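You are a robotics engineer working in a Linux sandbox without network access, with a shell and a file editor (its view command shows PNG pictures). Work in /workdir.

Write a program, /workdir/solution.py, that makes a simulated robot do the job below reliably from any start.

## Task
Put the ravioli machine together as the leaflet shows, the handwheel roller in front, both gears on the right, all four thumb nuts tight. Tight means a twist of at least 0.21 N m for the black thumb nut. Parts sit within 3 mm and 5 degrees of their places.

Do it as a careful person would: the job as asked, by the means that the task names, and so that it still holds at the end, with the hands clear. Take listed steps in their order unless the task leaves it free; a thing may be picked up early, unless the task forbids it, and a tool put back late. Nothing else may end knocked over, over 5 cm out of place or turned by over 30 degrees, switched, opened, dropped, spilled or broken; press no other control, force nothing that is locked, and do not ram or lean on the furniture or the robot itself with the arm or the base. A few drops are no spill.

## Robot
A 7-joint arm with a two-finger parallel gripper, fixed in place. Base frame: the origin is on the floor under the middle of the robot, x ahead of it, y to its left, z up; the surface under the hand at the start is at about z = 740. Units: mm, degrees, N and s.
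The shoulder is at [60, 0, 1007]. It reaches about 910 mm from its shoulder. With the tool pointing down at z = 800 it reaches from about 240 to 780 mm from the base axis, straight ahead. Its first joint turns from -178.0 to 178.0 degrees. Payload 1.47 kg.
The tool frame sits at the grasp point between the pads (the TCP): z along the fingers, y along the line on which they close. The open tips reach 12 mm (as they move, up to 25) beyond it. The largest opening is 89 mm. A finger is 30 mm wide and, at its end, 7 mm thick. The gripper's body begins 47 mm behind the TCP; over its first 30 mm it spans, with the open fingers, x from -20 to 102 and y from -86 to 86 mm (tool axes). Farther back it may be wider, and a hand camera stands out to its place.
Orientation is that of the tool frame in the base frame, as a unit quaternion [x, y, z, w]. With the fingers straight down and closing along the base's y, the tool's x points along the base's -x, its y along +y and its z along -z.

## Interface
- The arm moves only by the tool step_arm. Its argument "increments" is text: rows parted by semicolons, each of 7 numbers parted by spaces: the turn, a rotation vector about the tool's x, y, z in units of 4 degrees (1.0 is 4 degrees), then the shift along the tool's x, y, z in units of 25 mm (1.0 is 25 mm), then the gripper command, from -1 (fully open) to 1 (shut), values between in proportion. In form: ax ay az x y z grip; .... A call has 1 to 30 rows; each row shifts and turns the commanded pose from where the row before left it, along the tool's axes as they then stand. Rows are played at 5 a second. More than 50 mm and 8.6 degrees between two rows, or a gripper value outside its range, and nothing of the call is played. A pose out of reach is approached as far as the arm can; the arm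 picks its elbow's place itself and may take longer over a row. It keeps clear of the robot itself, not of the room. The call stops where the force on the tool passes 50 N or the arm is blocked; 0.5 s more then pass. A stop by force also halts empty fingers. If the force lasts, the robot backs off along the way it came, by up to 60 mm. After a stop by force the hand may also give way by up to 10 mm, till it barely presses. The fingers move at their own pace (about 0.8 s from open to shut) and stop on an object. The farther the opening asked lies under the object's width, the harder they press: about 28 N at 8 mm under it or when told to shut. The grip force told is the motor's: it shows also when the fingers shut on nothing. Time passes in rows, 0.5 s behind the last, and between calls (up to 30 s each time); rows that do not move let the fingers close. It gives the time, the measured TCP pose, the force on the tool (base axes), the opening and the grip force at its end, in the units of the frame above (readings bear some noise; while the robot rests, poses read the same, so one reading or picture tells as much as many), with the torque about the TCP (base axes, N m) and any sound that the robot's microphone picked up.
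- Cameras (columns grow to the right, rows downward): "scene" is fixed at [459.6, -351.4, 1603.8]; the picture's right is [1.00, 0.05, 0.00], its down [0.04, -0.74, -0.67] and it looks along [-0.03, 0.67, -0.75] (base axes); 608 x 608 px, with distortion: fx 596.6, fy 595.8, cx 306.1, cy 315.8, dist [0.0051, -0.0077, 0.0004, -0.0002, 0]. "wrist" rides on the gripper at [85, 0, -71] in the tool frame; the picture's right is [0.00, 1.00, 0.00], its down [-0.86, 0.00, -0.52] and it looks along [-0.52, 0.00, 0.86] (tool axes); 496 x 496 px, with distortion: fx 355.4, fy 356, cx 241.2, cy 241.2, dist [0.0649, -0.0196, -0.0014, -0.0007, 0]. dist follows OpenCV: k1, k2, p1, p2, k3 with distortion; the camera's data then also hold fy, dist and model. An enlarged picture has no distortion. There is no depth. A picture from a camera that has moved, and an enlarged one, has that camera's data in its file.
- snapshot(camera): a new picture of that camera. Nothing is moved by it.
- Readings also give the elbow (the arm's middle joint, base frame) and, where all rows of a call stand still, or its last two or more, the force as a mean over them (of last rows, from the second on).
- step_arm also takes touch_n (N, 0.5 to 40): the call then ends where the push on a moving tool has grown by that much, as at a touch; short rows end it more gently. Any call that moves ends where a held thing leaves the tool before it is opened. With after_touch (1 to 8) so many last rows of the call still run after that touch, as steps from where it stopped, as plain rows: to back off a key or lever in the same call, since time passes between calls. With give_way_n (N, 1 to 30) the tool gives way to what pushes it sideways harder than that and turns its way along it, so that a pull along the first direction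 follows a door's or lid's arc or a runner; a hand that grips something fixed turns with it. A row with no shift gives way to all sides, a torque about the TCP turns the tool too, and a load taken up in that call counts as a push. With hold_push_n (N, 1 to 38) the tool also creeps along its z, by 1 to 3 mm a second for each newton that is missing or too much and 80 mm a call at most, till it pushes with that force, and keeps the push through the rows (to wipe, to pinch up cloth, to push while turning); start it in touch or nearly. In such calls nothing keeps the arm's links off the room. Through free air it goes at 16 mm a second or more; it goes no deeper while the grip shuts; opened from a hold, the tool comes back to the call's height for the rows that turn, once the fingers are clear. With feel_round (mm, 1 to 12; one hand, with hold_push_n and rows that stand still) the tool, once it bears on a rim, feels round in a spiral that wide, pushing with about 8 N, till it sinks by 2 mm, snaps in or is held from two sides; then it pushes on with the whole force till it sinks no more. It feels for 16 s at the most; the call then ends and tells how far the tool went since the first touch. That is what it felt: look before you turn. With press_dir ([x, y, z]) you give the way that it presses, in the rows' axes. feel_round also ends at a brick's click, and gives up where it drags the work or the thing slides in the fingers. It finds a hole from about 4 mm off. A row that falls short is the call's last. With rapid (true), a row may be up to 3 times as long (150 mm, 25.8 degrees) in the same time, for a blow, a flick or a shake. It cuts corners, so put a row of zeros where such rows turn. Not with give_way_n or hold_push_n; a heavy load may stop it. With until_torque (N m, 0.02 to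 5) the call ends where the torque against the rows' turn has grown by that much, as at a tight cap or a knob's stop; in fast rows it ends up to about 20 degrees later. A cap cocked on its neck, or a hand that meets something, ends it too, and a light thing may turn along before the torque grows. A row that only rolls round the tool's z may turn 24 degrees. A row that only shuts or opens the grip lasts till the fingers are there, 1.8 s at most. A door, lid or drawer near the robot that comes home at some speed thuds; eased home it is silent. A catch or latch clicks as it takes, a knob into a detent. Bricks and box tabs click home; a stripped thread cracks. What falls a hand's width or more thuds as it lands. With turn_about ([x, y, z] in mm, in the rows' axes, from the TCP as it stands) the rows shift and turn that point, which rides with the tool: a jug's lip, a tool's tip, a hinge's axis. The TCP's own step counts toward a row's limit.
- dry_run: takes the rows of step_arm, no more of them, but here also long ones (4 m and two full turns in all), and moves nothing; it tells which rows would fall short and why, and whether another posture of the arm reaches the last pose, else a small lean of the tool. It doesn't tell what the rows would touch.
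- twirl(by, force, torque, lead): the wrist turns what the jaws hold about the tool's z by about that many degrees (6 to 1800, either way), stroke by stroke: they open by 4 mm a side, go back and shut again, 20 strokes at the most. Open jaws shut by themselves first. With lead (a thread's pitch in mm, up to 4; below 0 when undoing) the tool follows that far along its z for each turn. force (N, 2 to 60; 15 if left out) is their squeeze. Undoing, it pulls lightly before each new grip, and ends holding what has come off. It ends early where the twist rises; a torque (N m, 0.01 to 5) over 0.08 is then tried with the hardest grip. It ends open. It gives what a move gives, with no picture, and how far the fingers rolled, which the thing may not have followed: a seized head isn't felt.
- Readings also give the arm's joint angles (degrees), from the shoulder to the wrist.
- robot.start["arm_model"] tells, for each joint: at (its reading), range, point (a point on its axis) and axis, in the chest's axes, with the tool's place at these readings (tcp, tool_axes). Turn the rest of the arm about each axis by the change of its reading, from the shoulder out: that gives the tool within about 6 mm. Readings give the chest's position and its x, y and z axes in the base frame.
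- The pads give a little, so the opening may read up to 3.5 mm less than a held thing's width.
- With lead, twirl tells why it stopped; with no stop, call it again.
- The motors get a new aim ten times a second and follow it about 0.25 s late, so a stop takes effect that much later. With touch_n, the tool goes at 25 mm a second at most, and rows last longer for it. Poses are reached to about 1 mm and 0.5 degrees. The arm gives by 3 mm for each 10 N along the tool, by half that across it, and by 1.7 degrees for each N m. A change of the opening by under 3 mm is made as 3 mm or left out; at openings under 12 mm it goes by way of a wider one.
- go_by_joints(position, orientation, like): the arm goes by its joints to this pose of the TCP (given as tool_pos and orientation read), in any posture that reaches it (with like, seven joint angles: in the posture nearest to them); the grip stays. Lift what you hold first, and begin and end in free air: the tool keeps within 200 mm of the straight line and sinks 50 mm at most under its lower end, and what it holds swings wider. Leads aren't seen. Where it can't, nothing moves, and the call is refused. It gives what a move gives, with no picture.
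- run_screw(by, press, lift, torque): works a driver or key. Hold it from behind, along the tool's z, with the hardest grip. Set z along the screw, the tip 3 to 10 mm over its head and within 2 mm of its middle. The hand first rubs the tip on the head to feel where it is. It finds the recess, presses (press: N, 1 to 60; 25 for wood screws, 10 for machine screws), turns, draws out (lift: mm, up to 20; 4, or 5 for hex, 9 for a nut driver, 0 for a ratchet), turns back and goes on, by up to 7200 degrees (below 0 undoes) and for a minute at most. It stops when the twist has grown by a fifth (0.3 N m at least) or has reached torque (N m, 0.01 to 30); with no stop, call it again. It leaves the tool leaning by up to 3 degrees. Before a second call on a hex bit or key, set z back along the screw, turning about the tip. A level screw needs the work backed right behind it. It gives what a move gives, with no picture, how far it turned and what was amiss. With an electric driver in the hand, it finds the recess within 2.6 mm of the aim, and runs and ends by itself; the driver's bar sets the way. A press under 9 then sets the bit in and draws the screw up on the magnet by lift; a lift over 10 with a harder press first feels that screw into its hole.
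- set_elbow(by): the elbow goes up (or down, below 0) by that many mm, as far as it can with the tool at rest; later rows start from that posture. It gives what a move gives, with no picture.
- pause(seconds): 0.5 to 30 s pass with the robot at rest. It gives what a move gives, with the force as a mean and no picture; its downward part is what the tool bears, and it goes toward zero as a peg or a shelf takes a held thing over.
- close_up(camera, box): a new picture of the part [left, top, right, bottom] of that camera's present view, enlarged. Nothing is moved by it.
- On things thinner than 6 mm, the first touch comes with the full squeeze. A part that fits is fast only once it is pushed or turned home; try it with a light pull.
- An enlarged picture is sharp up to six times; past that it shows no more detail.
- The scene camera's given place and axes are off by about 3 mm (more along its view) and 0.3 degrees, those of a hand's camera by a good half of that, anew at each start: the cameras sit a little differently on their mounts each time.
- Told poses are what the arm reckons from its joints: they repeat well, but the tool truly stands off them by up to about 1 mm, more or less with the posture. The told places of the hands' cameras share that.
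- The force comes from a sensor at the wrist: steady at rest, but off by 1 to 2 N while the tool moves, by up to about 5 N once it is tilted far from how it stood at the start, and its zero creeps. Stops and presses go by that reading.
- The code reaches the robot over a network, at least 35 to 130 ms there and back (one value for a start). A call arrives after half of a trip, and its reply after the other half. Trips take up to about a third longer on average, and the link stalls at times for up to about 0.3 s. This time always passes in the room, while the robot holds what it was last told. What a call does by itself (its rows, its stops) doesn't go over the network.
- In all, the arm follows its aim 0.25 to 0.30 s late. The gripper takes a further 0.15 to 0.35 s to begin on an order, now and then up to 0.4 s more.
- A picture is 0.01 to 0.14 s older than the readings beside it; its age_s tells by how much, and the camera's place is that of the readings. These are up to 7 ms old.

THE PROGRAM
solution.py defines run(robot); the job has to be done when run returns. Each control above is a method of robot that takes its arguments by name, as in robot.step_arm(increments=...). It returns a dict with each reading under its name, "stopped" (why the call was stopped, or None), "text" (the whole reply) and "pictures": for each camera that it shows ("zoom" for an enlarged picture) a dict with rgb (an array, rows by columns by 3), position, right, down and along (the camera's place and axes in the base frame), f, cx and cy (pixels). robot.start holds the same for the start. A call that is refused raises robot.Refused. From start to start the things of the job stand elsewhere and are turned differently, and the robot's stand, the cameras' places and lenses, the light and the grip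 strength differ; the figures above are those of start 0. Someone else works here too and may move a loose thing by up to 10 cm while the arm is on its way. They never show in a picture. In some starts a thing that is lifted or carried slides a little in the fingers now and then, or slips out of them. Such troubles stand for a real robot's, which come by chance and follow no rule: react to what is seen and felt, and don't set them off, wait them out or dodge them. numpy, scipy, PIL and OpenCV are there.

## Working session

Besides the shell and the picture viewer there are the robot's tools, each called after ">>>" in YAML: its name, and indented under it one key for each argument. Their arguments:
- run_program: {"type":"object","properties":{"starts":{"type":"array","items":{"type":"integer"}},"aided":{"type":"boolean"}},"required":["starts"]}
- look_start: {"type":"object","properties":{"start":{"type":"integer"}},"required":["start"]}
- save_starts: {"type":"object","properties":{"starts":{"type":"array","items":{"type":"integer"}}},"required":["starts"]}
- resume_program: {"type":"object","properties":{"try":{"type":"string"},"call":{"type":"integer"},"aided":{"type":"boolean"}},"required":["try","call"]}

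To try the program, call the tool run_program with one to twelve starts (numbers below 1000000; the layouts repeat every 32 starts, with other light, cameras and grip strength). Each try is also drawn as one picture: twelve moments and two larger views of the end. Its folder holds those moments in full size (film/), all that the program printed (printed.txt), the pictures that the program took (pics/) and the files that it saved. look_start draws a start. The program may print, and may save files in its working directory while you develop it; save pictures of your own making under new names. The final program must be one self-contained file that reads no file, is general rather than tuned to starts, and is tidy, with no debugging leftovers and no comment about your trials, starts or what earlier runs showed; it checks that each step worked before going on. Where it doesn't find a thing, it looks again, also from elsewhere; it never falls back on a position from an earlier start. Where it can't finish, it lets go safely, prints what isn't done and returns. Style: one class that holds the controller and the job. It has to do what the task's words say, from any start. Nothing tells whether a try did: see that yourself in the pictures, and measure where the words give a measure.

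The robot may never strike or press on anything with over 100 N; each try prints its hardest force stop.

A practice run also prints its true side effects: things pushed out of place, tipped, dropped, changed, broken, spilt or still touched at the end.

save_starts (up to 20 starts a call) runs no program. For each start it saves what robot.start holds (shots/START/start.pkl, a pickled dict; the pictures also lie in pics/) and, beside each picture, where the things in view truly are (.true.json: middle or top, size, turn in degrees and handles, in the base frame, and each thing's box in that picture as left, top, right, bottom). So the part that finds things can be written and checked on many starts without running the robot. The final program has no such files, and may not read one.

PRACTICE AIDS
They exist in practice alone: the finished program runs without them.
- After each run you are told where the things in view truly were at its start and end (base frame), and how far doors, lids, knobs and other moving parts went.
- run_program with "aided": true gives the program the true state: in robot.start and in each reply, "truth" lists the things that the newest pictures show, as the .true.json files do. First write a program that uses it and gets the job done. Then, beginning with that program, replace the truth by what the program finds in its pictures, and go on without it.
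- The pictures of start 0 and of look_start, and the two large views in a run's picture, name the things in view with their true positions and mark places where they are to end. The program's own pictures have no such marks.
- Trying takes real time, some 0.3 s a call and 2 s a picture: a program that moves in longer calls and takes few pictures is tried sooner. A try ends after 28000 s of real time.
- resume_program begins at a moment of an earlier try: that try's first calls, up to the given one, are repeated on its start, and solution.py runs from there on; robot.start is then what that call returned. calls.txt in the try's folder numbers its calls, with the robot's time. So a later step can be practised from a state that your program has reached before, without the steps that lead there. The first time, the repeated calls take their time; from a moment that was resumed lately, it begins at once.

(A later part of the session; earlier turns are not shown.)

```bash
cd /workdir; cat src/p2_shapes.py src/p3_vision.py
```

```text
# ---------------------------------------------------------------------------
# Shapes: solids, the edges that show in a picture, and colours

def chain(corners, closed=True):
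    corners = np.asarray(corners, float)
    edges = np.stack([corners, np.roll(corners, -1, 0)], 1)
    return edges if closed else edges[:-1]


def level(outline, z, closed=True):
    return chain(np.insert(np.asarray(outline, float), 2, z, 1), closed)


def prism(outline, axis, ends):
    faces = [np.insert(np.asarray(outline, float), axis, end, 1) for end in ends]
    return np.concatenate([chain(faces[0]), chain(faces[1]), np.stack(faces, 1)])


def rectangle(xs, ys):
    return [(xs[0], ys[0]), (xs[1], ys[0]), (xs[1], ys[1]), (xs[0], ys[1])]


def circle(centre, radius, axis=2):
    angles = np.linspace(0, 2 * np.pi, int(np.clip(2.5 * radius, 12, 36)), endpoint=False)
    outline = 1.01 * radius * np.c_[np.cos(angles), np.sin(angles)]
    return chain(np.insert(outline, axis, 0, 1) + centre)


def mirrored(edges, axis):
    return np.concatenate([edges, edges * (1 - 2 * np.eye(3)[axis])])


def both(limit):
    return -limit, limit


def samples(edges, spacing):
    """Points along the edges, and the way that the edge runs at each."""
    ways = edges[:, 1] - edges[:, 0]
    counts = np.maximum(1, np.round(np.linalg.norm(ways, axis=1) / spacing)).astype(int)
    index = np.repeat(np.arange(len(edges)), counts)
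    part = np.concatenate([(np.arange(n) + 0.5) / n for n in counts])
    return edges[index, 0] + ways[index] * part[:, None], unit(ways[index])


def shape(solids, edges, spacing, tubes=(), colours=(), walls=None):
    """tubes: (start, end, radius) of round bodies, whose outline depends on the view.
    colours: (name, solids).  walls: what hides the edges, if not the solids."""
    solids = np.vstack(solids)
    points, ways = samples(np.concatenate(edges), spacing)
    skins = {name: np.vstack([surface(solid, 2 * spacing, 1.0) for solid in np.vstack(bodies)])
             for name, bodies in colours}
    return Record(solids=solids, walls=solids if walls is None else np.vstack(walls),
                  points=points, ways=ways, spacing=spacing, tubes=tubes, skins=skins,
                  hull=spheres(solids, 2 * spacing))


def frame_shape():
    half = [(75, 8), (75, 120), (42, 120), (40, 117), (40, 76), (13, 76), (13, 117), (11, 120)]
    plate = half + [(-y, z) for y, z in half[::-1]]
    edges = [mirrored(prism(plate, 0, (77.2, 93)), 0), level(rectangle(both(100), both(85)), 5.5)]
    red, studs, tubes = [box(both(100), both(85), (0, 8))], [], []
    for side in SIDES:
        xs = (77 * side, 93 * side)
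        red += [box(xs, both(75), (0, 76)), box(xs, both(13), (76, 120)),
                box((100 * side, 118 * side), both(12), (0, 5)),
                box((67 * side, 77 * side), both(50), (8, 12)),
                box(both(66), (77 * side, 81 * side), (8, 12))]
        for end in SIDES:
            x, y = 85 * side, 60 * end
            red += [box(xs, (40 * end, 75 * end), (76, 120)),
                    box((71.2 * side, 77 * side), (y - 6, y + 6), (62, 118))]
            studs.append(rod((x, y, 120), (x, y, 148), 4))
            tubes.append(((x, y, 122), (x, y, 146), 4))
            edges.append(circle((x, y, 148), 3))
    return shape(red + studs, edges, 4.0, tubes, [('red', red)])


def bearing_shape(colour):
    """The white ones have their groove on top, the blue ones below."""
    grooved, plain, floor, wall = (22, 0, 15.7, 19.5) if colour == 'white' else (0, 22, 6.3, 2.5)
    ear = [(12.5, 6), (12.5, 16.5), (8.5, 16.5), (8.5, 13)]
    half = ear + [(-x, y) for x, y in ear[::-1]]
    groove = [(-6, grooved), (-6, wall), (-2.5, floor), (2.5, floor), (6, wall), (6, grooved)]
    edges = [mirrored(level(half, grooved), 1),
             level(half + [(-x, -y) for x, y in half], plain),
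             mirrored(chain([(12.5, y, z) for y, z in groove], False), 0),
             mirrored(chain([(-12.5, 2.5, floor), (12.5, 2.5, floor)], False), 1),
             mirrored(np.array([[(x, y, 2), (x, y, 20)] for x, y in half[1:3] + half[5:7]]), 1)]
    solids = [box(both(12.5), both(13), (plain, floor))]
    for side in SIDES:
        solids.append(box(both(12.5), (6 * side, 13 * side), (floor, grooved)))
        solids += [box((8.5 * end, 12.5 * end), (12 * side, 16.5 * side), (0, 22)) for end in SIDES]
    return shape(solids, edges, 1.5, colours=[(colour, solids)])


def roller_shape(handwheel):
    """The origin is the middle of the drum; the gear is at +x."""
    bodies = [(-50, 50, 26), (104, 114, 25.5), (-108 if handwheel else -99, 104, 6),
              (-71, -67, 9), (67, 71, 9)] + [(-128, -108.5, 25)] * handwheel
    solids = [rod((a, 0, 0), (b, 0, 0), radius) for a, b, radius in bodies]
    edges = [circle((x, 0, 0), radius, 0) for a, b, radius in bodies for x in (a, b)]
    tubes = [((a, 0, 0), (b, 0, 0), radius) for a, b, radius in bodies]
    colours = [('yellow', solids[1:2])] + [('black', solids[5:])] * handwheel
    return shape(solids, edges, 3.0, tubes, colours)


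def guard_shape():
    solids = [box(both(76), both(2), (0, 50))]
    outline = [(-76, 50), (76, 50), (76, 3), (73, 0), (-73, 0), (-76, 3)]
    return shape(solids, [prism(outline, 1, both(2))], 3.0, colours=[('yellow', solids)])


def bar_shape():
    solids = [box(both(12), both(75), (0, 12)), rod((0, 0, 12), (0, 0, 28), 4)]
    edges = [prism(rectangle(both(12), both(75)), 2, (0, 12)), circle((0, 0, 28), 2)]
    edges += [circle((0, 60 * side, z), 4.8) for side in SIDES for z in (0, 12)]
    return shape(solids, edges, 3.0, [((0, 0, 13), (0, 0, 24), 4)])


def nut_shape():
    knob, collar = rod((0, 0, 5), (0, 0, 19), 13), rod((0, 0, 0), (0, 0, 5), 9)
    angles = np.radians(np.arange(0, 360, 7.5))
    star = (13.25 + 1.25 * np.cos(8 * angles))[:, None] * np.c_[np.cos(angles), np.sin(angles)]
    edges = [level(star, 19), level(star, 5), circle((0, 0, 19), 4.7), circle((0, 0, 0), 9),
             circle((0, 0, 0), 4.7)]
    return shape([rod((0, 0, 5), (0, 0, 19), 14.2), collar], edges, 1.5,
                 colours=[('black', [knob]), ('yellow', [collar])], walls=[knob, collar])


def hopper_shape():
    edges = [level(rectangle(both(53), both(28)), 65), level(rectangle(both(50), both(25)), 65)]
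    solids = []
    for side in SIDES:
        tab = [(56 * side, 14), (97 * side, 14), (97 * side, -14), (56 * side, -14)]
        edges += [level(tab, 3, False), circle((85 * side, 0, 3), 5),
                  mirrored(chain([(53, 28 * side, 65), (53, 16.5 * side, 0)], False), 0),
                  chain([(-53, 16.5 * side, 0), (53, 16.5 * side, 0)], False)]
        xs = (50 * side, 53 * side)
        solids += [beam((0, 15 * side, 0.3), (0, 26.5 * side, 64.7), 106, 3),
                   box((50 * side, 97 * side), both(14), (0, 3)),
                   box(xs, both(17), (0, 25)), box(xs, both(21), (25, 45)),
                   box(xs, both(25), (45, 65))]
    return shape(solids, edges, 3.0)


def pan_shape():
    corner = [(64.3, 67), (62, 72), (57, 74.3)]
    half = corner + [(-x, y) for x, y in corner[::-1]]
    outline = np.array(half + [(-x, -y) for x, y in half])
    solids = [box(both(65), both(75), (0, 2))]
    for side in SIDES:
        solids += [box((62 * side, 65 * side), both(75), (0, 20)),
                   box(both(65), (72 * side, 75 * side), (0, 20))]
    return shape(solids, [level(outline, 20), level(rectangle(both(57.5), both(67.5)), 2.5)], 3.0)


def cradle_shape():
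    wood = [box(both(90), both(65), (0, 6))]
    edges = [level(rectangle(both(90), both(65)), 6)]
    for side in SIDES:
        xs = (80 * side, 90 * side)
        wood.append(box(xs, both(65), (6, 30)))
        for ys in ((-65, -46.5), both(33.5), (46.5, 65)):
            wood.append(box(xs, ys, (30, 42)))
            edges.append(level(rectangle(xs, ys), 42))
    return shape(wood, edges, 3.0, colours=[('wood', wood)])


def leaflet_shape():
    lean = shift(z=6) @ turn(X, -30)
    sheet = np.insert(rectangle(both(210), (0, 298)), 1, 0, 1)
    return shape([moved(box(both(210), (0, 8), (0, 298)), lean), box(both(210), (0, 192), (0, 3))],
                 [chain(apply(lean, sheet))], 6.0)


def rack_shape():
    wood = [box(both(50), both(32), (0, 16))]
    return shape(wood, [prism(rectangle(both(50), both(32)), 2, (0, 16))], 3.0,
                 colours=[('wood', wood)])


SHAPES = {'frame': frame_shape(), 'leaflet': leaflet_shape(),
          'cradle': cradle_shape(), 'rack': rack_shape(),
          'pan': pan_shape(), 'white bearing': bearing_shape('white'),
          'blue bearing': bearing_shape('blue'), 'plain roller': roller_shape(False),
          'handwheel roller': roller_shape(True), 'guard': guard_shape(), 'bar': bar_shape(),
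          'nut': nut_shape(), 'hopper': hopper_shape()}


def solids_of(things, which='solids'):
    return np.vstack([np.empty((0, 16))] +
                     [moved(getattr(SHAPES[thing.kind], which), thing.pose) for thing in things])


# ---------------------------------------------------------------------------
# The hand, in the tool's axes

def fingertip(opening):
    """How far the tips reach beyond the TCP; the fingers swing on links."""
    return np.sqrt(50 ** 2 - (opening / 2 - 10.5) ** 2) - 24.9


@lru_cache(maxsize=None)
def hand_shape(opening):
    half, tip = opening / 2, fingertip(opening)
    solids = [box((-23, 27), both(50), (-100, -47)), box(both(32), both(46), (-140, -85)),
              rod((0, 0, -140), (0, 0, -230), 40), box((-57, -32), both(17), (-121, -79)),
              moved(box(both(13), both(14), both(13)), shift(90, 0, -81) @ turn(Y, -31)),
              rod((82, 0, -88), (33, 0, -121), 7)]
    for side in SIDES:
        joint, elbow = (0, side * (half + 11.5), tip - 46), (0, side * (half + 27), tip - 62)
        knuckle = (0, side * (46 + 0.42 * opening), -43 - 0.27 * opening)
        solids += [box(both(16), (side * half, side * (half + 7)), (tip - 40, tip)),
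                   box(both(8.5), (side * (half + 7), side * (half + 14)), (tip - 42, tip - 8)),
                   beam(joint, elbow, 28, 14, 6), beam(joint, (0, side * 18, -60), 28, 12),
                   beam(elbow, knuckle, 14, 12, 5), beam(knuckle, (0, side * 42, -80), 14, 12)]
    solids = np.vstack(solids)
    return Record(solids=solids, hull=spheres(solids))


# ---------------------------------------------------------------------------
# Vision

def make_view(picture, camera, cover):
    """A picture with its edges and colours; cover holds the solids of the hand."""
    rgb = np.asarray(picture['rgb'], np.float32)
    soft = cv2.GaussianBlur(rgb, (0, 0), 0.8)
    tone = 100 * np.log(soft + 30)
    slopes = [cv2.Sobel(tone, -1, dx, 1 - dx, scale=1 / 8) for dx in (1, 0)]
    return Record(camera=camera, cover=cover, size=np.array(rgb.shape[1::-1]), slopes=slopes,
                  colours=colour_maps(soft), dist=picture.get('dist', np.zeros(5)),
                  focal=np.array([picture['f'], picture.get('fy', picture['f'])]),
                  centre=np.array([picture['cx'], picture['cy']]) - 0.5)


def colour_maps(rgb):
    """How much each pixel has of each colour, judged against the grey of the table."""
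    pixels = rgb[::4, ::4].reshape(-1, 3)
    grey = pixels[(np.ptp(pixels, axis=1) < 0.3 * pixels.max(1)) & (pixels.max(1) > 55)]
    red, green, blue = np.moveaxis(rgb / (np.median(grey, 0) if len(grey) else 128), 2, 0) + 0.05
    light = (red + green + blue) / 3

    def ramp(value, none, full):
        return np.clip((value - none) / (full - none), 0, 1).astype(np.float32)

    plain = ramp(np.abs(red - blue) / light, 0.6, 0.35)
    warm = ramp(green / red, 0.42, 0.55)
    return {'red': ramp(green / red, 0.62, 0.45) * ramp(blue / red, 0.7, 0.5),
            'blue': ramp(red / blue, 0.7, 0.5),
            'yellow': warm * ramp(blue / green, 0.68, 0.48),
            'wood': warm * ramp(blue / red, 0.75, 0.6),
            'white': plain * ramp(light, 1.0, 1.35),
            'black': plain * ramp(light, 0.9, 0.6)}


def project(view, points):
    """Pixels of the points, and which of them fall into the picture."""
    local = apply(inverse(view.camera), points)
    x, y = (local[:, :2] / np.maximum(local[:, 2:], 1)).T
    k1, k2, p1, p2, k3 = view.dist
    r2 = np.minimum(x * x + y * y, 1.5)
    gain = 1 + r2 * (k1 + r2 * (k2 + r2 * k3))
    pixels = np.c_[x * gain + 2 * p1 * x * y + p2 * (r2 + 2 * x * x),
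                   y * gain + 2 * p2 * x * y + p1 * (r2 + 2 * y * y)] * view.focal + view.centre
    return pixels, (local[:, 2] > 20) & ((pixels > 4) & (pixels < view.size - 5)).all(1)


def ray(view, pixel):
    return unit(view.camera[:3, :3] @ np.r_[(pixel - view.centre) / view.focal, 1])


def pick(image, pixels):
    pixels = np.asarray(pixels, np.float32)
    return cv2.remap(image, pixels[..., 0], pixels[..., 1], cv2.INTER_LINEAR,
                     borderMode=cv2.BORDER_REPLICATE)


def outline(form, eye):
    """Edge points of a shape that it does not hide itself, seen from the eye (its own axes)."""
    points, ways = [form.points], [form.ways]
    for start, end, radius in form.tubes:
        axis = unit(np.subtract(end, start))
        toward = np.cross(np.cross(axis, eye - start), axis)
        lean = min(radius / (np.linalg.norm(toward) + 1e-9), 1)
        for side in SIDES:
            out = unit(toward) * lean + side * np.cross(axis, unit(toward)) * np.sqrt(1 - lean ** 2)
            more = samples(np.array([[start, end]]) + radius * out, form.spacing)
            points.append(more[0])
            ways.append(more[1])
    points, ways = np.vstack(points), np.vstack(ways)
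    keep = ~hidden(form.walls, points, eye, -0.5) & (np.abs((unit(eye - points) * ways).sum(1)) < 0.97)
    return points[keep], ways[keep]


def in_sight(view, points, others):
    seen = project(view, points)[1]
    eye = view.camera[:3, 3]
    seen[seen] = ~(hidden(view.cover, points[seen], eye, 1.0) | hidden(others, points[seen], eye, -0.3))
    return seen


def in_the_way(view, form, pose, solids):
    """Those of the solids that could hide a part of the shape."""
    eye = view.camera[:3, 3]
    middle = apply(pose, form.points.mean(0))
    size = np.linalg.norm(form.points - form.points.mean(0), axis=1).max()
    way = middle - eye
    part = np.clip((solids[:, :3] - eye) @ way / (way @ way), 0, 1)
    off = np.linalg.norm(solids[:, :3] - eye - part[:, None] * way, axis=1)
    return solids[off < size + np.linalg.norm(solids[:, 12:15], axis=1)]


def visible_edges(view, form, pose, others):
    points, ways = outline(form, apply(inverse(pose), view.camera[:3, 3]))
    seen = in_sight(view, apply(pose, points), in_the_way(view, form, pose, others))
    return points[seen], ways[seen]


def edge_offsets(view, points, ways, reach):
    """For each edge point: how many pixels away the picture has such an edge, how sure
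    that is, and the pixels per mm that a move of the point makes toward it."""
    pixels = project(view, points)[0]
    tangent = unit(project(view, points + 0.2 * ways)[0] - pixels)
    normal = np.c_[-tangent[:, 1], tangent[:, 0]]
    steps = np.arange(-reach - 0.5, reach + 0.6, 0.5)
    line = pixels[:, None] + normal[:, None] * steps[:, None]
    gx, gy = (pick(slope, line) for slope in view.slopes)
    across, lengthwise = (np.linalg.norm(gx * way[:, None, :1] + gy * way[:, None, 1:], axis=2)
                          for way in (normal, tangent))
    strength = np.maximum(across - 1.2 * lengthwise, 0)[:, 1:-1]
    peak = (across[:, 1:-1] >= across[:, 2:]) & (across[:, 1:-1] > across[:, :-2])
    merit = peak * np.sqrt(strength) * np.exp(-(steps[1:-1] / reach) ** 2)
    rows, best = np.arange(len(points)), merit.argmax(1)
    before, at, after = (across[rows, best + k] for k in range(3))
    offset = steps[best + 1] + 0.25 * np.clip((before - after) / np.minimum(before - 2 * at + after, -1e-6), -2, 2)
    sure = np.clip((strength * peak)[rows, best] / 6 - 0.25, 0, 1)
    local = apply(inverse(view.camera), points)
    pull = np.c_[normal, -(normal * local[:, :2]).sum(1) / local[:, 2]] * view.focal[0] / local[:, 2:]
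    return offset, sure, pull @ view.camera[:3, :3].T


def sensitivity(points, pull, basis):
    """Pixels per mm and per degree of a move along and about the axes of the basis."""
    spin = np.radians(np.cross(points - basis[:3, 3], pull))
    return np.c_[pull @ basis[:3, :3], spin @ basis[:3, :3]]


def nudge(step):
    return shift(*step[:3]) @ turn(step[3:], 1)


def robust_step(rows, offsets, sure, stiffness, so_far, reach):
    """The least-squares step, with little weight on edges that belong to something else."""
    step = np.zeros(len(stiffness))
    for scale in np.maximum(0.5, reach * 0.6 ** np.arange(1, 7)):
        weight = sure / (1 + ((offsets - rows @ step) / scale) ** 2)
        step = np.linalg.solve(rows.T @ (rows * weight[:, None]) + np.diag(stiffness),
                               rows.T @ (weight * offsets) - stiffness * so_far)
    return step


def fit(form, pose, views, others, slack, basis=None, reaches=(6, 4, 3, 2, 2)):
    """Fit a shape to the pictures.  slack tells how far it may be off along and about the
    axes of the basis (the base's axes at its origin, if left out)."""
    basis = shift(*pose[:3, 3]) if basis is None else basis
    in_basis = inverse(basis) @ pose
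    stiffness = 3 / np.maximum(slack, 1e-3) ** 2
    total = np.zeros(6)
    for count, reach in enumerate(reaches):
        if count in (0, 2):
            edges = [(view, *visible_edges(view, form, pose, others)) for view in views]
        found = []
        for view, points, ways in edges:
            if len(points):
                points = apply(pose, points)
                offsets, sure, pull = edge_offsets(view, points, ways @ pose[:3, :3].T, reach)
                found.append((sensitivity(points, pull, basis @ shift(*total[:3])), offsets, sure))
        if not found:
            break
        total += robust_step(*map(np.concatenate, zip(*found)), stiffness, total, reach)
        pose = basis @ nudge(total) @ in_basis
    return pose


def balance(ways):
    """Weights that let the few edges across a long part count beside the many along it."""
    group = np.abs(ways).argmax(1)
    weights = (np.bincount(group)[group] + 0.03 * len(ways)) ** -0.6
    return weights / weights.mean()


def judge(form, pose, views, others):
    """How well the pictures bear out a shape at this pose: the share of its edges and of its
    colours that is there, and how much of it is in sight (1 for a whole view from above)."""
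    edges, colours = [np.empty(0)], [np.empty(0)]
    for view in views:
        points, ways = visible_edges(view, form, pose, others)
        if not len(points):
            continue
        offsets, sure, pull = edge_offsets(view, apply(pose, points), ways @ pose[:3, :3].T, 3)
        allowed = np.maximum(1.2, 0.7 * np.linalg.norm(pull, axis=1))
        edges.append(balance(ways) * sure * np.exp(-0.5 * (offsets / allowed) ** 2))
        eye = apply(inverse(pose), view.camera[:3, 3])
        for name, skin in form.skins.items():
            skin = apply(pose, skin[~hidden(form.walls, skin, eye, -1.2)])
            skin = skin[in_sight(view, skin, in_the_way(view, form, pose, others))]
            if len(skin):
                colours.append(pick(view.colours[name], project(view, skin)[0][:, None])[:, 0])
    edges, colours = np.concatenate(edges), np.concatenate(colours)
    return Record(edges=edges.sum() / max(len(edges), 1),
                  colour=colours.mean() if len(colours) else 1.0,
                  seen=len(edges) / len(outline(form, 500 * Z)[0]))


def open_pixels(view, others):
    """1 where neither the hand nor one of the other solids is in the picture."""
    mask = np.ones(view.size[::-1], np.float32)
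    for solid in np.vstack([view.cover, others]):
        corners = surface(solid, solid[12] if solid[15] else 200, -0.5)
        corners = corners[apply(inverse(view.camera), corners)[:, 2] > 15]
        if len(corners) > 2:
            pixels = np.clip(project(view, corners)[0], -4000, 4000)
            cv2.fillConvexPoly(mask, cv2.convexHull(pixels.round().astype(np.int32)), 0)
    return mask


BINS = 12


def evidence(views, masks, grid, colours):
    """For a level grid of points: how much the pictures show an edge running each of BINS
    ways there, and each of the colours."""
    size = grid.shape[:2]
    total, weight = np.zeros((BINS + len(colours), *size), np.float32), np.zeros(size, np.float32)
    angles = np.arange(BINS) * np.pi / BINS
    for view, mask in zip(views, masks):
        pixels, inside = project(view, grid.reshape(-1, 3))
        pixels, inside = pixels.reshape(*size, 2).astype(np.float32), inside.reshape(size)
        seen = pick(mask, pixels) * inside
        if not seen.any():
            continue
        gx, gy = (pick(slope, pixels) for slope in view.slopes)
        per_y, per_x = (unit(step).astype(np.float32) for step in np.gradient(pixels, axis=(0, 1)))
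        dx, dy = (gx * per[..., :1] + gy * per[..., 1:] for per in (per_x, per_y))
        xx, xy, yy = (dx * dx).sum(2), (dx * dy).sum(2), (dy * dy).sum(2)
        power = xx + yy + 1e-6
        sure = np.clip(np.sqrt(power) / 7 - 0.25, 0, 1)
        for index, angle in enumerate(angles):
            sin, cos = np.float32(np.sin(angle)), np.float32(np.cos(angle))
            share = (xx * sin * sin - 2 * xy * sin * cos + yy * cos * cos) / power
            total[index] += seen * sure * np.clip(5 * share - 3.7, 0, 1)
        for index, name in enumerate(colours):
            total[BINS + index] += seen * pick(view.colours[name], pixels)
        weight += seen
    total /= weight + 0.1
    clutter = total[:BINS].mean(0)
    for layer in total[:BINS]:
        layer[:] = cv2.dilate(layer, np.ones((2, 2))) * 0.5 + 0.5 * cv2.dilate(layer, np.ones((3, 3))) - 0.7 * clutter
    return total


def probes_of(form, rest):
    """What to look for where: (point, an edge's heading or a colour's name, weight).
    Around a coloured body, its colour counts against it."""
    eye = apply(inverse(rest), 3000 * Z)
    points, ways = outline(form, eye)
    points, ways = apply(rest, points), ways @ rest[:3, :3].T
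    flat = np.flatnonzero(np.abs(ways[:, 2]) < 0.5)
    shares = np.cumsum(balance(ways[flat])) / len(flat)
    chosen = flat[np.searchsorted(shares, np.linspace(0.005, 0.995, 100))]
    probes = [(points[index], np.arctan2(ways[index, 1], ways[index, 0]), times / 100)
              for index, times in zip(*np.unique(chosen, return_counts=True))]
    skins = {name: apply(rest, skin[~hidden(form.walls, skin, eye, -1.2)])
             for name, skin in form.skins.items()}
    for name, skin in skins.items():
        if len(skin):
            weight = 0.5 * len(skin) / sum(map(len, skins.values()))
            some = skin[::max(1, len(skin) // 25)]
            probes += [(point, name, weight / len(some)) for point in some]
            xs, ys, _ = np.linspace(skin.min(0) - 9, skin.max(0) + 9, 3).T
            probes += [(np.array([xs[i], ys[j], skin[:, 2].max()]), name, -weight / 10)
                       for i, j in np.ndindex(3, 3) if (i, j) != (1, 1)]
    return probes


def search(form, rest, views, others, area, headings, count, cell):
    """The likeliest poses of a shape that lies as rest says.  area is a pose on the table
    with the limits of x and y in its axes."""
    origin, *limits = area
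    probes, names = probes_of(form, rest), list(form.skins)
    rim = int(max(np.hypot(*point[:2]) for point, _, _ in probes) / cell) + 2
    x, y = (low + cell * np.arange(-rim, (high - low) // cell + rim + 1) for low, high in limits)
    plane = apply(origin, np.stack(np.broadcast_arrays(x, y[:, None], 0), -1))
    masks = [open_pixels(view, others) for view in views]
    heights = np.array([point[2] for point, _, _ in probes])
    storeys = np.round(heights / (2.5 * cell))
    layers = {storey: evidence(views, masks, plane + heights[storeys == storey].mean() * Z, names)
              for storey in set(storeys)}

    rows, columns = len(y) - 2 * rim, len(x) - 2 * rim
    best, best_heading = np.full((rows, columns), -1, np.float32), np.zeros((rows, columns))
    for heading in headings:
        spin = turn(Z, heading)[:2, :2] / cell
        score = np.zeros((rows, columns), np.float32)
        for (point, what, weight), storey in zip(probes, storeys):
            index = (BINS + names.index(what) if isinstance(what, str)
                     else round((what + np.radians(heading)) / np.pi * BINS) % BINS)
            column, row = (round(value) + rim for value in spin @ point[:2])
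            cv2.scaleAdd(layers[storey][index, row:row + rows, column:column + columns],
                         weight, score, score)
        best_heading[score > best] = heading
        best = np.maximum(best, score)

    found = []
    for _ in range(count):
        row, column = np.unravel_index(best.argmax(), best.shape)
        found.append((best[row, column], origin @ shift(x[column + rim], y[row + rim])
                      @ turn(Z, best_heading[row, column]) @ rest))
        cv2.circle(best, (int(column), int(row)), 6, -1, -1)
    return found


def calibrate(frame, views):
    """The frame's pose and the error of the camera's mount, from views on all sides."""
    form, total = SHAPES['frame'], np.zeros(12)
    stiffness = 3 / np.array([20, 20, 0.05, 0.001, 0.001, 5, 2, 2, 2, 0.25, 0.25, 0.25]) ** 2
    pose = frame
    for reach in (6, 4, 3, 2, 2, 2):
        found = []
        for view in views:
            view = Record(**{**vars(view), 'camera': view.camera @ nudge(total[6:])})
            points, ways = visible_edges(view, form, pose, np.empty((0, 16)))
            points = apply(pose, points)
            offsets, sure, pull = edge_offsets(view, points, ways @ pose[:3, :3].T, reach)
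            found.append((np.c_[sensitivity(points, pull, pose), -sensitivity(points, pull, view.camera)],
                          offsets, sure))
        total += robust_step(*map(np.concatenate, zip(*found)), stiffness, total, reach)
        pose = frame @ nudge(total[:6])
    return pose, nudge(total[6:])
```

```bash
cd /workdir; my/lg 024 12 | tail -70; echo ------; my/lg 024 0 | tail -60
```

```text
in hand moved [-0.2  0.0 -0.5] [-0.0 -0.1 -0.0] credit 0.40 TRUE-ours [-1.6 -0.2  0.2] tilt 2
== #186 handwheel roller -> [ -0.0 -26.5  98.0]  from [-330.2  -19.0   36.0] w52 c1.8 tilt17 | seat drop 0.0 tilt76 (1s cpu)
line_up moved [ 0.5 -0.5  0.1] [-0.0 -0.0 -0.2] credit 0.47 TRUE-ours [-2.0  0.4  0.0] tilt 2
Setback: there is no free way for the hand.
RECOVER spot [-329.1  -20.0   80.8] truth [-337  -20   81]/2
in hand moved [ 0.1 -0.0  0.4] [-0.0 -0.1 -0.0] credit 0.41 TRUE-ours [-2.0  0.1 -0.1] tilt 2
== #205 handwheel roller -> [ -0.0 -26.5  98.0]  from [-330.0  -19.2   36.0] w52 c1.8 tilt17 | seat drop 0.0 tilt68 (1s cpu)
line_up moved [-0.0 -0.0  0.0] [-0.0  0.0 -0.0] credit 0.22 TRUE-ours [-1.0 -0.6  0.0] tilt 2
Setback: the handwheel roller is not where it was.
RECOVER spot [-330.0  -19.2   36.0] truth [-337  -20   36]/2
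== #214 handwheel roller -> [ -0.0 -26.5  98.0]  from [-330.0  -20.1   36.0] w52 c1.8 tilt15 | seat drop 0.0 tilt76 (1s cpu)
line_up moved [ 0.3  0.2 -0.0] [0.0 0.0 0.3] credit 0.44 TRUE-ours [-1.4  0.1  0.0] tilt 2
Setback: there is no free way for the hand.
RECOVER spot [-329.8  -20.2   81.6] truth [-338  -20   81]/2
in hand moved [ 0.0 -0.0  0.1] [-0.0 -0.0 -0.0] credit 0.36 TRUE-ours [-1.5 -0.0  0.5] tilt 2
== #233 handwheel roller -> [ -0.0 -26.5  98.0]  from [-329.9  -19.4   36.0] w52 c0.8 tilt21 | seat drop 0.0 tilt61 (1s cpu)
line_up moved [ 0.5 -0.9 -0.0] [-0.0 -0.0 -0.2] credit 0.36 TRUE-ours [-1.6  0.5  0.0] tilt 2
in hand moved [0.0 0.1 0.1] [ 0.0  0.1 -0.0] credit 0.39 TRUE-ours [-2.6  0.1  0.3] tilt 73
SEEN1 handwheel roller off [-0.0  0.0 -0.3] [0.0 0.1 0.1] credit 0.32 TRUE-ours [-1.6 -0.4  0.0] tilt 68
== #247 blue bearing -> [-85.0  26.5  98.0]  from [-448.3 -189.8    0.0] w25 c1.0 tilt0 | seat drop 0.0 tilt0 (3s cpu)
line_up moved [0.9 0.7 0.0] [ 0.0 -0.0 -0.7] credit 0.64 TRUE-ours [ 0.1 -0.2  0.0] tilt 0
in hand moved [0.0 0.1 0.7] [-0.0  0.5  0.0] credit 0.50 TRUE-ours [ 0.1 -0.3  0.6] tilt 0
SEEN1 blue bearing off [ 0.0  0.0 -0.5] [-0.2  0.1  0.2] credit 0.61 TRUE-ours [0.1 0.7 0.0] tilt 0
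== #261 blue bearing -> [-85.0 -26.5  98.0]  from [-249.1 -175.0    0.0] w25 c1.0 tilt0 | seat drop 4.0 tilt0 (4s cpu)
line_up moved [-1.0  0.0 -0.0] [-0.0  0.0 -0.3] credit 0.67 TRUE-ours [ 0.1 -0.1  0.0] tilt 0
Setback: the blue bearing slipped out of the fingers.
RECOVER spot [-249.4 -176.4   45.1] truth [-231 -154   17]/90 [-85  27 109]/0 [-137 -210   11]/0 [ -35 -129   11]/0
== #273 blue bearing -> [-85.0 -26.5  98.0]  from [-137.2 -209.6   -0.0] w25 c1.0 tilt0 | seat drop 4.0 tilt0 (3s cpu)
line_up moved [-0.4 -0.3 -0.0] [ 0.0 -0.0 -0.4] credit 0.63 TRUE-ours [-0.1 -0.3  0.0] tilt 0
in hand moved [-0.0  0.0 -0.3] [-0.0  0.5  0.0] credit 0.57 TRUE-ours [ 0.3 -0.6 -0.7] tilt 0
SEEN1 blue bearing off [-0.0  0.0 -0.0] [-0.1 -0.1 -0.4] credit 0.59 TRUE-ours [-0.1 -0.0  0.0] tilt 0
== #287 blue bearing -> [85.0 26.5 98.0]  from [ -34.8 -129.3   -0.0] w25 c1.8 tilt15 | seat drop 14.5 tilt15 (1s cpu)
line_up moved [0.8 0.5 0.0] [0.0 0.0 0.6] credit 0.59 TRUE-ours [0.4 0.0 0.0] tilt 0
in hand moved [-0.1  0.0  0.4] [-0.0  0.1  0.0] credit 0.52 TRUE-ours [0.3 0.4 0.2] tilt 0
SEEN1 blue bearing off [ 0.1  0.0 -0.2] [-0.2  0.3 -0.0] credit 0.57 TRUE-ours [-0.2 -0.0  0.0] tilt 0
Setback: no blue bearing lies where the hand can take it.
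RECOVER spot [ 85.1  25.7 111.7] truth [-231 -154   17]/90 [-85  27 109]/0 [-85 -27 109]/0 [ 85  26 109]/0
Setback: no blue bearing lies where the hand can take it.
RECOVER spot [ 85.1  25.7 111.7] truth [-231 -154   17]/90 [-85  27 109]/0 [-85 -27 109]/0 [ 85  26 109]/0
Setback: no blue bearing lies where the hand can take it.
RECOVER spot [ 85.1  25.7 111.7] truth [-231 -154   17]/90 [-85  27 109]/0 [-85 -27 109]/0 [ 85  26 109]/0
Setback: no blue bearing lies where the hand can take it.
RECOVER spot [ 85.1  25.7 111.7] truth [-231 -154   17]/90 [-85  27 109]/0 [-85 -27 109]/0 [ 85  26 109]/0
Setback: no blue bearing lies where the hand can take it.
RECOVER spot [ 85.1  25.7 111.7] truth [-231 -154   17]/90 [-85  27 109]/0 [-85 -27 109]/0 [ 85  26 109]/0
Setback: no blue bearing lies where the hand can take it.
RECOVER spot [ 85.1  25.7 111.7] truth [-231 -154   17]/90 [-85  27 109]/0 [-85 -27 109]/0 [ 85  26 109]/0
Setback: no blue bearing lies where the hand can take it.
RECOVER spot [ 85.1  25.7 111.7] truth [-231 -154   17]/90 [-85  27 109]/0 [-85 -27 109]/0 [ 85  26 109]/0
Setback: no blue bearing lies where the hand can take it.
RECOVER spot [ 85.1  25.7 111.7] truth [-231 -154   17]/90 [-85  27 109]/0 [-85 -27 109]/0 [ 85  26 109]/0
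Setback: no blue bearing lies where the hand can take it.
RECOVER spot [ 85.1  25.7 111.7] truth [-231 -154   17]/90 [-85  27 109]/0 [-85 -27 109]/0 [ 85  26 109]/0
Setback: no blue bearing lies where the hand can take it.
RECOVER spot [ 85.1  25.7 111.7] truth [-231 -154   17]/90 [-85  27 109]/0 [-85 -27 109]/0 [ 85  26 109]/0
Setback: no blue bearing lies where the hand can take it.
RECOVER spot [ 85.1  25.7 111.7] truth [-231 -154   17]/90 [-85  27 109]/0 [-85 -27 109]/0 [ 85  26 109]/0
Setback: no blue bearing lies where the hand can take it.
RECOVER spot [ 85.1  25.7 111.7] truth [-231 -154   17]/90 [-85  27 109]/0 [-85 -27 109]/0 [ 85  26 109]/0
Traceback (most recent call last):
  File "/workdir/my/devrun.py", line 101, in run
    try: (then or Dev.assemble)(d)
         ~~~~~~~~~~~~~~~~~~~~~~^^^
  File "/workdir/my/core.py", line 1713, in assemble
    self.fill(kind, seat)
    ~~~~~~~~~^^^^^^^^^^^^
  File "/workdir/my/core.py", line 1699, in fill
    raise Setback(f'a {kind} could not be put in')
core.Setback: a blue bearing could not be put in
END robot 879s wall 1594s
------
SEEN1 white bearing off [0.0 0.0 0.1] [-0.1  0.0  0.3] credit 0.52 TRUE-ours [ 0.5  1.2 -0.0] tilt 0
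== #69 white bearing -> [85.0 26.5 76.0]  from [-518.4  -61.8    0.0] w25 c0.8 tilt15 | seat drop 0.0 tilt15 (2s cpu)
line_up moved [1.2 0.2 0.0] [-0.0 -0.0  0.4] credit 0.60 TRUE-ours [-0.9  0.2 -0.0] tilt 0
Setback: the white bearing slipped out of the fingers.
RECOVER spot [-518.1  -60.5   45.1] truth [-84 -25  87]/0 [-512  -55   11]/0 [-84  27  87]/0
== #81 white bearing -> [85.0 26.5 76.0]  from [-511.1  -55.4   -0.0] w25 c0.8 tilt15 | seat drop 0.0 tilt15 (2s cpu)
line_up moved [0.2 0.0 0.0] [-0.0 -0.0  0.1] credit 0.61 TRUE-ours [-0.6  0.2 -0.0] tilt 0
in hand moved [ 0.4  0.0 -1.7] [-0.0  0.1  0.0] credit 0.38 TRUE-ours [ 0.0 -0.3 -1.1] tilt 0
SEEN1 white bearing off [0.0 0.0 0.1] [-0.2  0.0  0.4] credit 0.44 TRUE-ours [ 0.2  0.5 -0.0] tilt 0
== #95 white bearing -> [ 85.0 -26.5  76.0]  from [-149.9  -18.6    0.0] w25 c0.8 tilt15 | seat drop 0.0 tilt15 (1s cpu)
line_up moved [-0.4  0.2  0.0] [-0.0  0.0 -1.2] credit 0.58 TRUE-ours [ 0.1  1.2 -0.0] tilt 0
in hand moved [-0.0 -0.0 -0.1] [ 0.0  0.8 -0.0] credit 0.39 TRUE-ours [ 0.3  0.4 -0.2] tilt 1
SEEN1 white bearing off [-0.1  0.0 -0.3] [-0.1 -0.4  0.7] credit 0.41 TRUE-ours [-0.5  0.4 -0.0] tilt 0
== #111 plain roller -> [ 0.0 26.5 98.0]  from [-319.1   88.7   36.0] w52 c0.8 tilt17 | seat drop 0.0 tilt21 (1s cpu)
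line_up moved [ 0.1  0.2 -0.0] [ 0.0 -0.0  0.0] credit 0.47 TRUE-ours [-0.2  0.8 -0.0] tilt 2
in hand moved [ 0.0 -0.0 -0.2] [ 0.0  0.0 -0.0] credit 0.41 TRUE-ours [-0.4 -0.1 -2.2] tilt 25
SEEN1 plain roller off [ 0.0  0.0 -0.2] [-0.0  0.0 -0.2] credit 0.37 TRUE-ours [ 1.1  0.5 -0.0] tilt 27
== #127 handwheel roller -> [  0.0 -26.5  98.0]  from [-316.9    8.4   36.0] w52 c0.0 tilt15 | seat drop 0.0 tilt67 (1s cpu)
line_up moved [ 0.8  0.3 -0.0] [ 0.0  0.0 -0.2] credit 0.47 TRUE-ours [-2.3  0.8 -0.0] tilt 2
REFUSED go_by_joints [  57.5   -7.1    0.0  152.8   20.6  -34.5 -102.4] from [ 76.4  34.2   4.1  87.2 -14.0  46.8 -48.5]
REFUSED go_by_joints [  57.5   -7.1    0.0  152.8   20.6  -34.5 -102.4] from [ 65.2  13.5   3.8 119.8   1.4   6.8 -74.0]
in hand moved [-0.0  0.0 -0.4] [ 0.0 -1.4  0.0] credit 0.32 TRUE-ours [-2.4  1.4 -0.5] tilt 53
SEEN1 handwheel roller off [ 0.0  0.0 -0.1] [-0.0  0.2  1.1] credit 0.24 TRUE-ours [-1.6  0.4 -0.0] tilt 50
SEEN1 handwheel roller off [ 0.0  0.0 -0.1] [-0.0  0.2  1.1] credit 0.24 TRUE-ours [-1.6  0.4 -0.0] tilt 50
SEEN1 handwheel roller off [ 0.0  0.0 -0.1] [-0.0  0.2  1.1] credit 0.24 TRUE-ours [-1.6  0.4 -0.0] tilt 50
Setback: the handwheel roller does not sit right.
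RECOVER spot [  0.7 -28.3  98.0] truth [ -7 -26  98]/50
Setback: a handwheel roller is missing.
RECOVER spot [  0.7 -28.3  98.0] truth [ -7 -26  98]/50
Setback: a handwheel roller is missing.
RECOVER spot [  0.7 -28.3  98.0] truth [ -7 -26  98]/50
Setback: a handwheel roller is missing.
RECOVER spot [  0.7 -28.3  98.0] truth [ -7 -26  98]/50
Setback: a handwheel roller is missing.
RECOVER spot [  0.7 -28.3  98.0] truth [ -7 -26  98]/50
Setback: a handwheel roller is missing.
RECOVER spot [  0.7 -28.3  98.0] truth [ -7 -26  98]/50
Setback: a handwheel roller is missing.
RECOVER spot [  0.7 -28.3  98.0] truth [ -7 -26  98]/50
Setback: a handwheel roller is missing.
RECOVER spot [  0.7 -28.3  98.0] truth [ -7 -26  98]/50
Setback: a handwheel roller is missing.
RECOVER spot [  0.7 -28.3  98.0] truth [ -7 -26  98]/50
Setback: a handwheel roller is missing.
RECOVER spot [  0.7 -28.3  98.0] truth [ -7 -26  98]/50
Setback: a handwheel roller is missing.
RECOVER spot [  0.7 -28.3  98.0] truth [ -7 -26  98]/50
Setback: a handwheel roller is missing.
RECOVER spot [  0.7 -28.3  98.0] truth [ -7 -26  98]/50
Traceback (most recent call last):
  File "/workdir/my/devrun.py", line 101, in run
    try: (then or Dev.assemble)(d)
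         ~~~~~~~~~~~~~~~~~~~~~~^^^
  File "/workdir/my/core.py", line 1713, in assemble
    self.fill(kind, seat)
    ~~~~~~~~~^^^^^^^^^^^^
  File "/workdir/my/core.py", line 1699, in fill
    raise Setback(f'a {kind} could not be put in')
core.Setback: a handwheel roller could not be put in
END robot 337s wall 1543s
```

```bash
cd /workdir; my/lg 024 0 127 158 | head -60; echo; my/lg 024 12 | head -40
```

```text
   #128 300s go_by [-315.9  -17.6  156.5] F[-0.7  0.2 -0.5] w57.9 
   #129 302s step_t [-316.5  -17.2  130.8] F[-0.5  0.2 -0.4] w57.9 
   #130 303s step_ [-316.5  -17.2  130.9] F[-0.5  0.3 -0.5] w62.1 
line_up moved [ 0.8  0.3 -0.0] [ 0.0  0.0 -0.2] credit 0.47 TRUE-ours [-2.3  0.8 -0.0] tilt 2
   #132 308s step_t [-316.3    6.9   45.0] F[-0.6  0.2 -0.4] w62.1 
   #133 310s step_ [-316.2    6.7   44.6] F[-0.5  0.2 -0.2] w51.5 
   #134 313s step_t [-316.3    6.7   90.0] F[-0.4  0.3 -4.7] w51.5 
   #135 314s step_ [-316.4    6.7  144.6] F[-0.4  0.1 -4.2] w51.5 
REFUSED go_by_joints [  57.5   -7.1    0.0  152.8   20.6  -34.5 -102.4] from [ 76.4  34.2   4.1  87.2 -14.0  46.8 -48.5]
   #136 316s go_by [-214.7   27.4  220.7] F[-0.6  0.3 -4.8] w51.5 
REFUSED go_by_joints [  57.5   -7.1    0.0  152.8   20.6  -34.5 -102.4] from [ 65.2  13.5   3.8 119.8   1.4   6.8 -74.0]
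   #137 318s go_by [-118.9   13.9  263.1] F[-0.5  0.2 -4.5] w51.5 
   #138 320s go_by [ -1.4 -34.2 299.2] F[-0.6  0.2 -4.5] w51.5 
   #139 328s step_t [  2.2 -34.3 149.9] F[-0.6  0.1 -4.3] w51.5 
in hand moved [-0.0  0.0 -0.4] [ 0.0 -1.4  0.0] credit 0.32 TRUE-ours [-2.4  1.4 -0.5] tilt 53
frame error [ 0.6 -0.8 -0.0] [0.0 0.0 0.0]
   #141 333s step_t [  0.9 -36.4 101.3] F[-0.3  0.4 -2.2] w51.5 TOUCH 
   #142 334s step_ [  0.9 -36.4 101.4] F[-0.5  0.2 -0.3] w57.9 
   #143 337s step_ [   2.9 -119.7  134.9] F[-0.4  0.1 -0.3] w57.9 
frame error [ 1.0 -1.0  0.1] [-0.0 -0.0 -0.1]
SEEN1 handwheel roller off [ 0.0  0.0 -0.1] [-0.0  0.2  1.1] credit 0.24 TRUE-ours [-1.6  0.4 -0.0] tilt 50
frame error [ 1.0 -1.0  0.1] [-0.0 -0.0 -0.1]
SEEN1 handwheel roller off [ 0.0  0.0 -0.1] [-0.0  0.2  1.1] credit 0.24 TRUE-ours [-1.6  0.4 -0.0] tilt 50
frame error [ 1.0 -1.0  0.1] [-0.0 -0.0 -0.1]
SEEN1 handwheel roller off [ 0.0  0.0 -0.1] [-0.0  0.2  1.1] credit 0.24 TRUE-ours [-1.6  0.4 -0.0] tilt 50
Setback: the handwheel roller does not sit right.
RECOVER spot [  0.7 -28.3  98.0] truth [ -7 -26  98]/50
gather 0 views 0s:  lacking ['handwheel roller']
gather 0 views 0s:  lacking ['handwheel roller']
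gather 0 views 0s:  lacking ['handwheel roller']
gather 0 views 0s:  lacking ['handwheel roller']
gather 0 views 0s:  lacking ['handwheel roller']
Setback: a handwheel roller is missing.
RECOVER spot [  0.7 -28.3  98.0] truth [ -7 -26  98]/50
gather 0 views 0s:  lacking ['handwheel roller']
gather 0 views 0s:  lacking ['handwheel roller']
gather 0 views 0s:  lacking ['handwheel roller']
gather 0 views 0s:  lacking ['handwheel roller']
gather 0 views 0s:  lacking ['handwheel roller']
Setback: a handwheel roller is missing.
RECOVER spot [  0.7 -28.3  98.0] truth [ -7 -26  98]/50
gather 0 views 0s:  lacking ['handwheel roller']
gather 0 views 0s:  lacking ['handwheel roller']
gather 0 views 0s:  lacking ['handwheel roller']
gather 0 views 0s:  lacking ['handwheel roller']
gather 0 views 0s:  lacking ['handwheel roller']
Setback: a handwheel roller is missing.
RECOVER spot [  0.7 -28.3  98.0] truth [ -7 -26  98]/50
gather 0 views 0s:  lacking ['handwheel roller']
gather 0 views 0s:  lacking ['handwheel roller']
gather 0 views 0s:  lacking ['handwheel roller']
gather 0 views 0s:  lacking ['handwheel roller']
gather 0 views 0s:  lacking ['handwheel roller']
Setback: a handwheel roller is missing.
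RECOVER spot [  0.7 -28.3  98.0] truth [ -7 -26  98]/50
gather 0 views 0s:  lacking ['handwheel roller']
gather 0 views 0s:  lacking ['handwheel roller']
gather 0 views 0s:  lacking ['handwheel roller']
gather 0 views 0s:  lacking ['handwheel roller']
gather 0 views 0s:  lacking ['handwheel roller']

frame [601.1 176.9 740.0] [ -0.0  -0.0 -44.7] mount [ 0.5 -0.9  2.5] [-0.0  0.1 -0.0]
== #21 pan -> [-0.0  0.0  8.0]  from [ 442.0 -134.2   -0.0] w3 c0.8 tilt15 | seat drop 0.0 tilt15 (0s cpu)
line_up moved [-0.9 -3.3  0.0] [ 0.0  0.0 -0.0] credit 0.56 TRUE-ours [0.3 2.7 0.0] tilt 0
in hand moved [-0.1  0.0  0.7] [-0.0  0.0  0.1] credit 0.33 TRUE-ours [ 1.1 -0.1 -1.7] tilt 2
SEEN1 pan off [-0.2  0.1  0.1] [0.0 0.0 0.4] credit 0.53 TRUE-ours [-0.9  0.7  0.0] tilt 0
== #43 white bearing -> [-85.0  26.5  76.0]  from [-221.3  -95.2   -0.0] w25 c0.0 tilt0 | seat drop 0.0 tilt0 (3s cpu)
line_up moved [0.5 0.5 0.0] [0.0 0.0 0.2] credit 0.63 TRUE-ours [-0.7  0.2  0.0] tilt 0
in hand moved [-0.0 -0.0  3.8] [ 0.0  0.1 -0.0] credit 0.44 TRUE-ours [0.4 0.3 0.6] tilt 0
SEEN1 white bearing off [ 0.0  0.0 -0.4] [-0.2  0.1  0.3] credit 0.51 TRUE-ours [0.1 0.7 0.0] tilt 0
== #58 white bearing -> [-85.0 -26.5  76.0]  from [-414.0 -134.1    0.0] w25 c0.0 tilt0 | seat drop 0.0 tilt0 (2s cpu)
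line_up moved [0.7 0.3 0.0] [ 0.0 -0.0 -0.0] credit 0.62 TRUE-ours [-0.4  0.1  0.0] tilt 0
in hand moved [0.0 0.1 0.4] [-0.0 -0.3  0.0] credit 0.41 TRUE-ours [ 0.2 -0.6  0.3] tilt 0
SEEN1 white bearing off [0.1 0.0 0.2] [-0.1  0.3 -0.1] credit 0.55 TRUE-ours [0.6 0.7 0.0] tilt 0
== #71 white bearing -> [85.0 26.5 76.0]  from [-167.6   -8.5    0.0] w25 c0.0 tilt0 | seat drop 0.0 tilt0 (2s cpu)
line_up moved [ 0.3 -0.0  0.0] [ 0.0 -0.0  0.5] credit 0.60 TRUE-ours [ 0.1 -0.1  0.0] tilt 0
in hand moved [0.0 0.0 1.4] [-0.0  0.3  0.0] credit 0.36 TRUE-ours [0.1 0.3 0.3] tilt 0
SEEN1 white bearing off [ 0.0  0.0 -0.1] [-0.1  0.1 -0.2] credit 0.47 TRUE-ours [-0.2 -0.0  0.0] tilt 0
== #86 white bearing -> [ 85.0 -26.5  76.0]  from [-92.7 120.3   0.0] w33 c0.0 tilt0 | STAGE drop 0.0 tilt0 (14s cpu)
line_up moved [-0.1  0.1  0.0] [-0.0 -0.0  1.3] credit 0.54 TRUE-ours [ 0.4 -0.3  0.0] tilt 0
in hand moved [-0.1  0.0  5.3] [-0.0 -0.7 -0.0] credit 0.38 TRUE-ours [ 0.1 -0.3 -0.2] tilt 0
== #100 white bearing -> [ 85.0 -26.5  76.0]  from [ 320.7 -148.8    0.0] w25 c0.0 tilt0 | seat drop 0.0 tilt0 (1s cpu)
line_up moved [-0.4  0.5  0.0] [-0.0 -0.0  0.1] credit 0.58 TRUE-ours [-0.1 -1.0 -0.0] tilt 0
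in hand moved [0.0 0.1 0.3] [-0.0  0.4  0.0] credit 0.36 TRUE-ours [0.1 0.1 0.0] tilt 0
SEEN1 white bearing off [ 0.1 -0.0  1.1] [0.0 0.5 0.3] credit 0.53 TRUE-ours [ 0.3 -1.5  0.0] tilt 0
== #113 plain roller -> [-0.0 26.5 98.0]  from [-329.5   60.6   36.0] w52 c0.0 tilt15 | seat drop 0.0 tilt15 (1s cpu)
line_up moved [-0.7 -0.0 -0.0] [-0.0 -0.0 -0.1] credit 0.52 TRUE-ours [0.1 0.4 0.0] tilt 2
in hand moved [0.0 0.1 0.5] [0.0 0.0 0.1] credit 0.50 TRUE-ours [ 0.4 -0.0 -0.1] tilt 28
SEEN1 plain roller off [ 0.1  0.1 -1.0] [ 0.0 -0.0 -0.0] credit 0.49 TRUE-ours [0.7 0.3 0.0] tilt 27
== #128 handwheel roller -> [ -0.0 -26.5  98.0]  from [-330.8  -18.9   36.0] w52 c1.8 tilt17 | seat drop 0.0 tilt76 (1s cpu)
line_up moved [ 0.1 -0.2 -0.0] [ 0.0 -0.0  0.3] credit 0.48 TRUE-ours [-2.4 -0.0  0.0] tilt 2
Setback: there is no free way for the hand.
RECOVER spot [-331.2  -19.4   80.8] truth [-339  -19   81]/2
in hand moved [-0.0  0.1 -0.1] [ 0.0 -0.0 -0.0] credit 0.39 TRUE-ours [-1.5 -0.2  0.0] tilt 2
== #148 handwheel roller -> [ -0.0 -26.5  98.0]  from [-331.5  -18.6   36.0] w52 c1.8 tilt17 | seat drop 0.0 tilt76 (1s cpu)
line_up moved [ 0.4 -0.4  0.1] [-0.0 -0.0 -0.1] credit 0.48 TRUE-ours [-2.0 -0.1  0.0] tilt 1
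Setback: there is no free way for the hand.
RECOVER spot [-331.5  -18.8   81.2] truth [-339  -19   81]/1
in hand moved [-0.1  0.1 -0.3] [-0.0 -0.1 -0.1] credit 0.41 TRUE-ours [-1.6 -0.1 -0.0] tilt 2
== #167 handwheel roller -> [ -0.0 -26.5  98.0]  from [-331.1  -18.6   36.0] w52 c1.8 tilt17 | seat drop 0.0 tilt76 (1s cpu)
line_up moved [ 0.6 -0.5  0.1] [-0.0 -0.0 -0.0] credit 0.48 TRUE-ours [-2.0 -0.7  0.0] tilt 1
```

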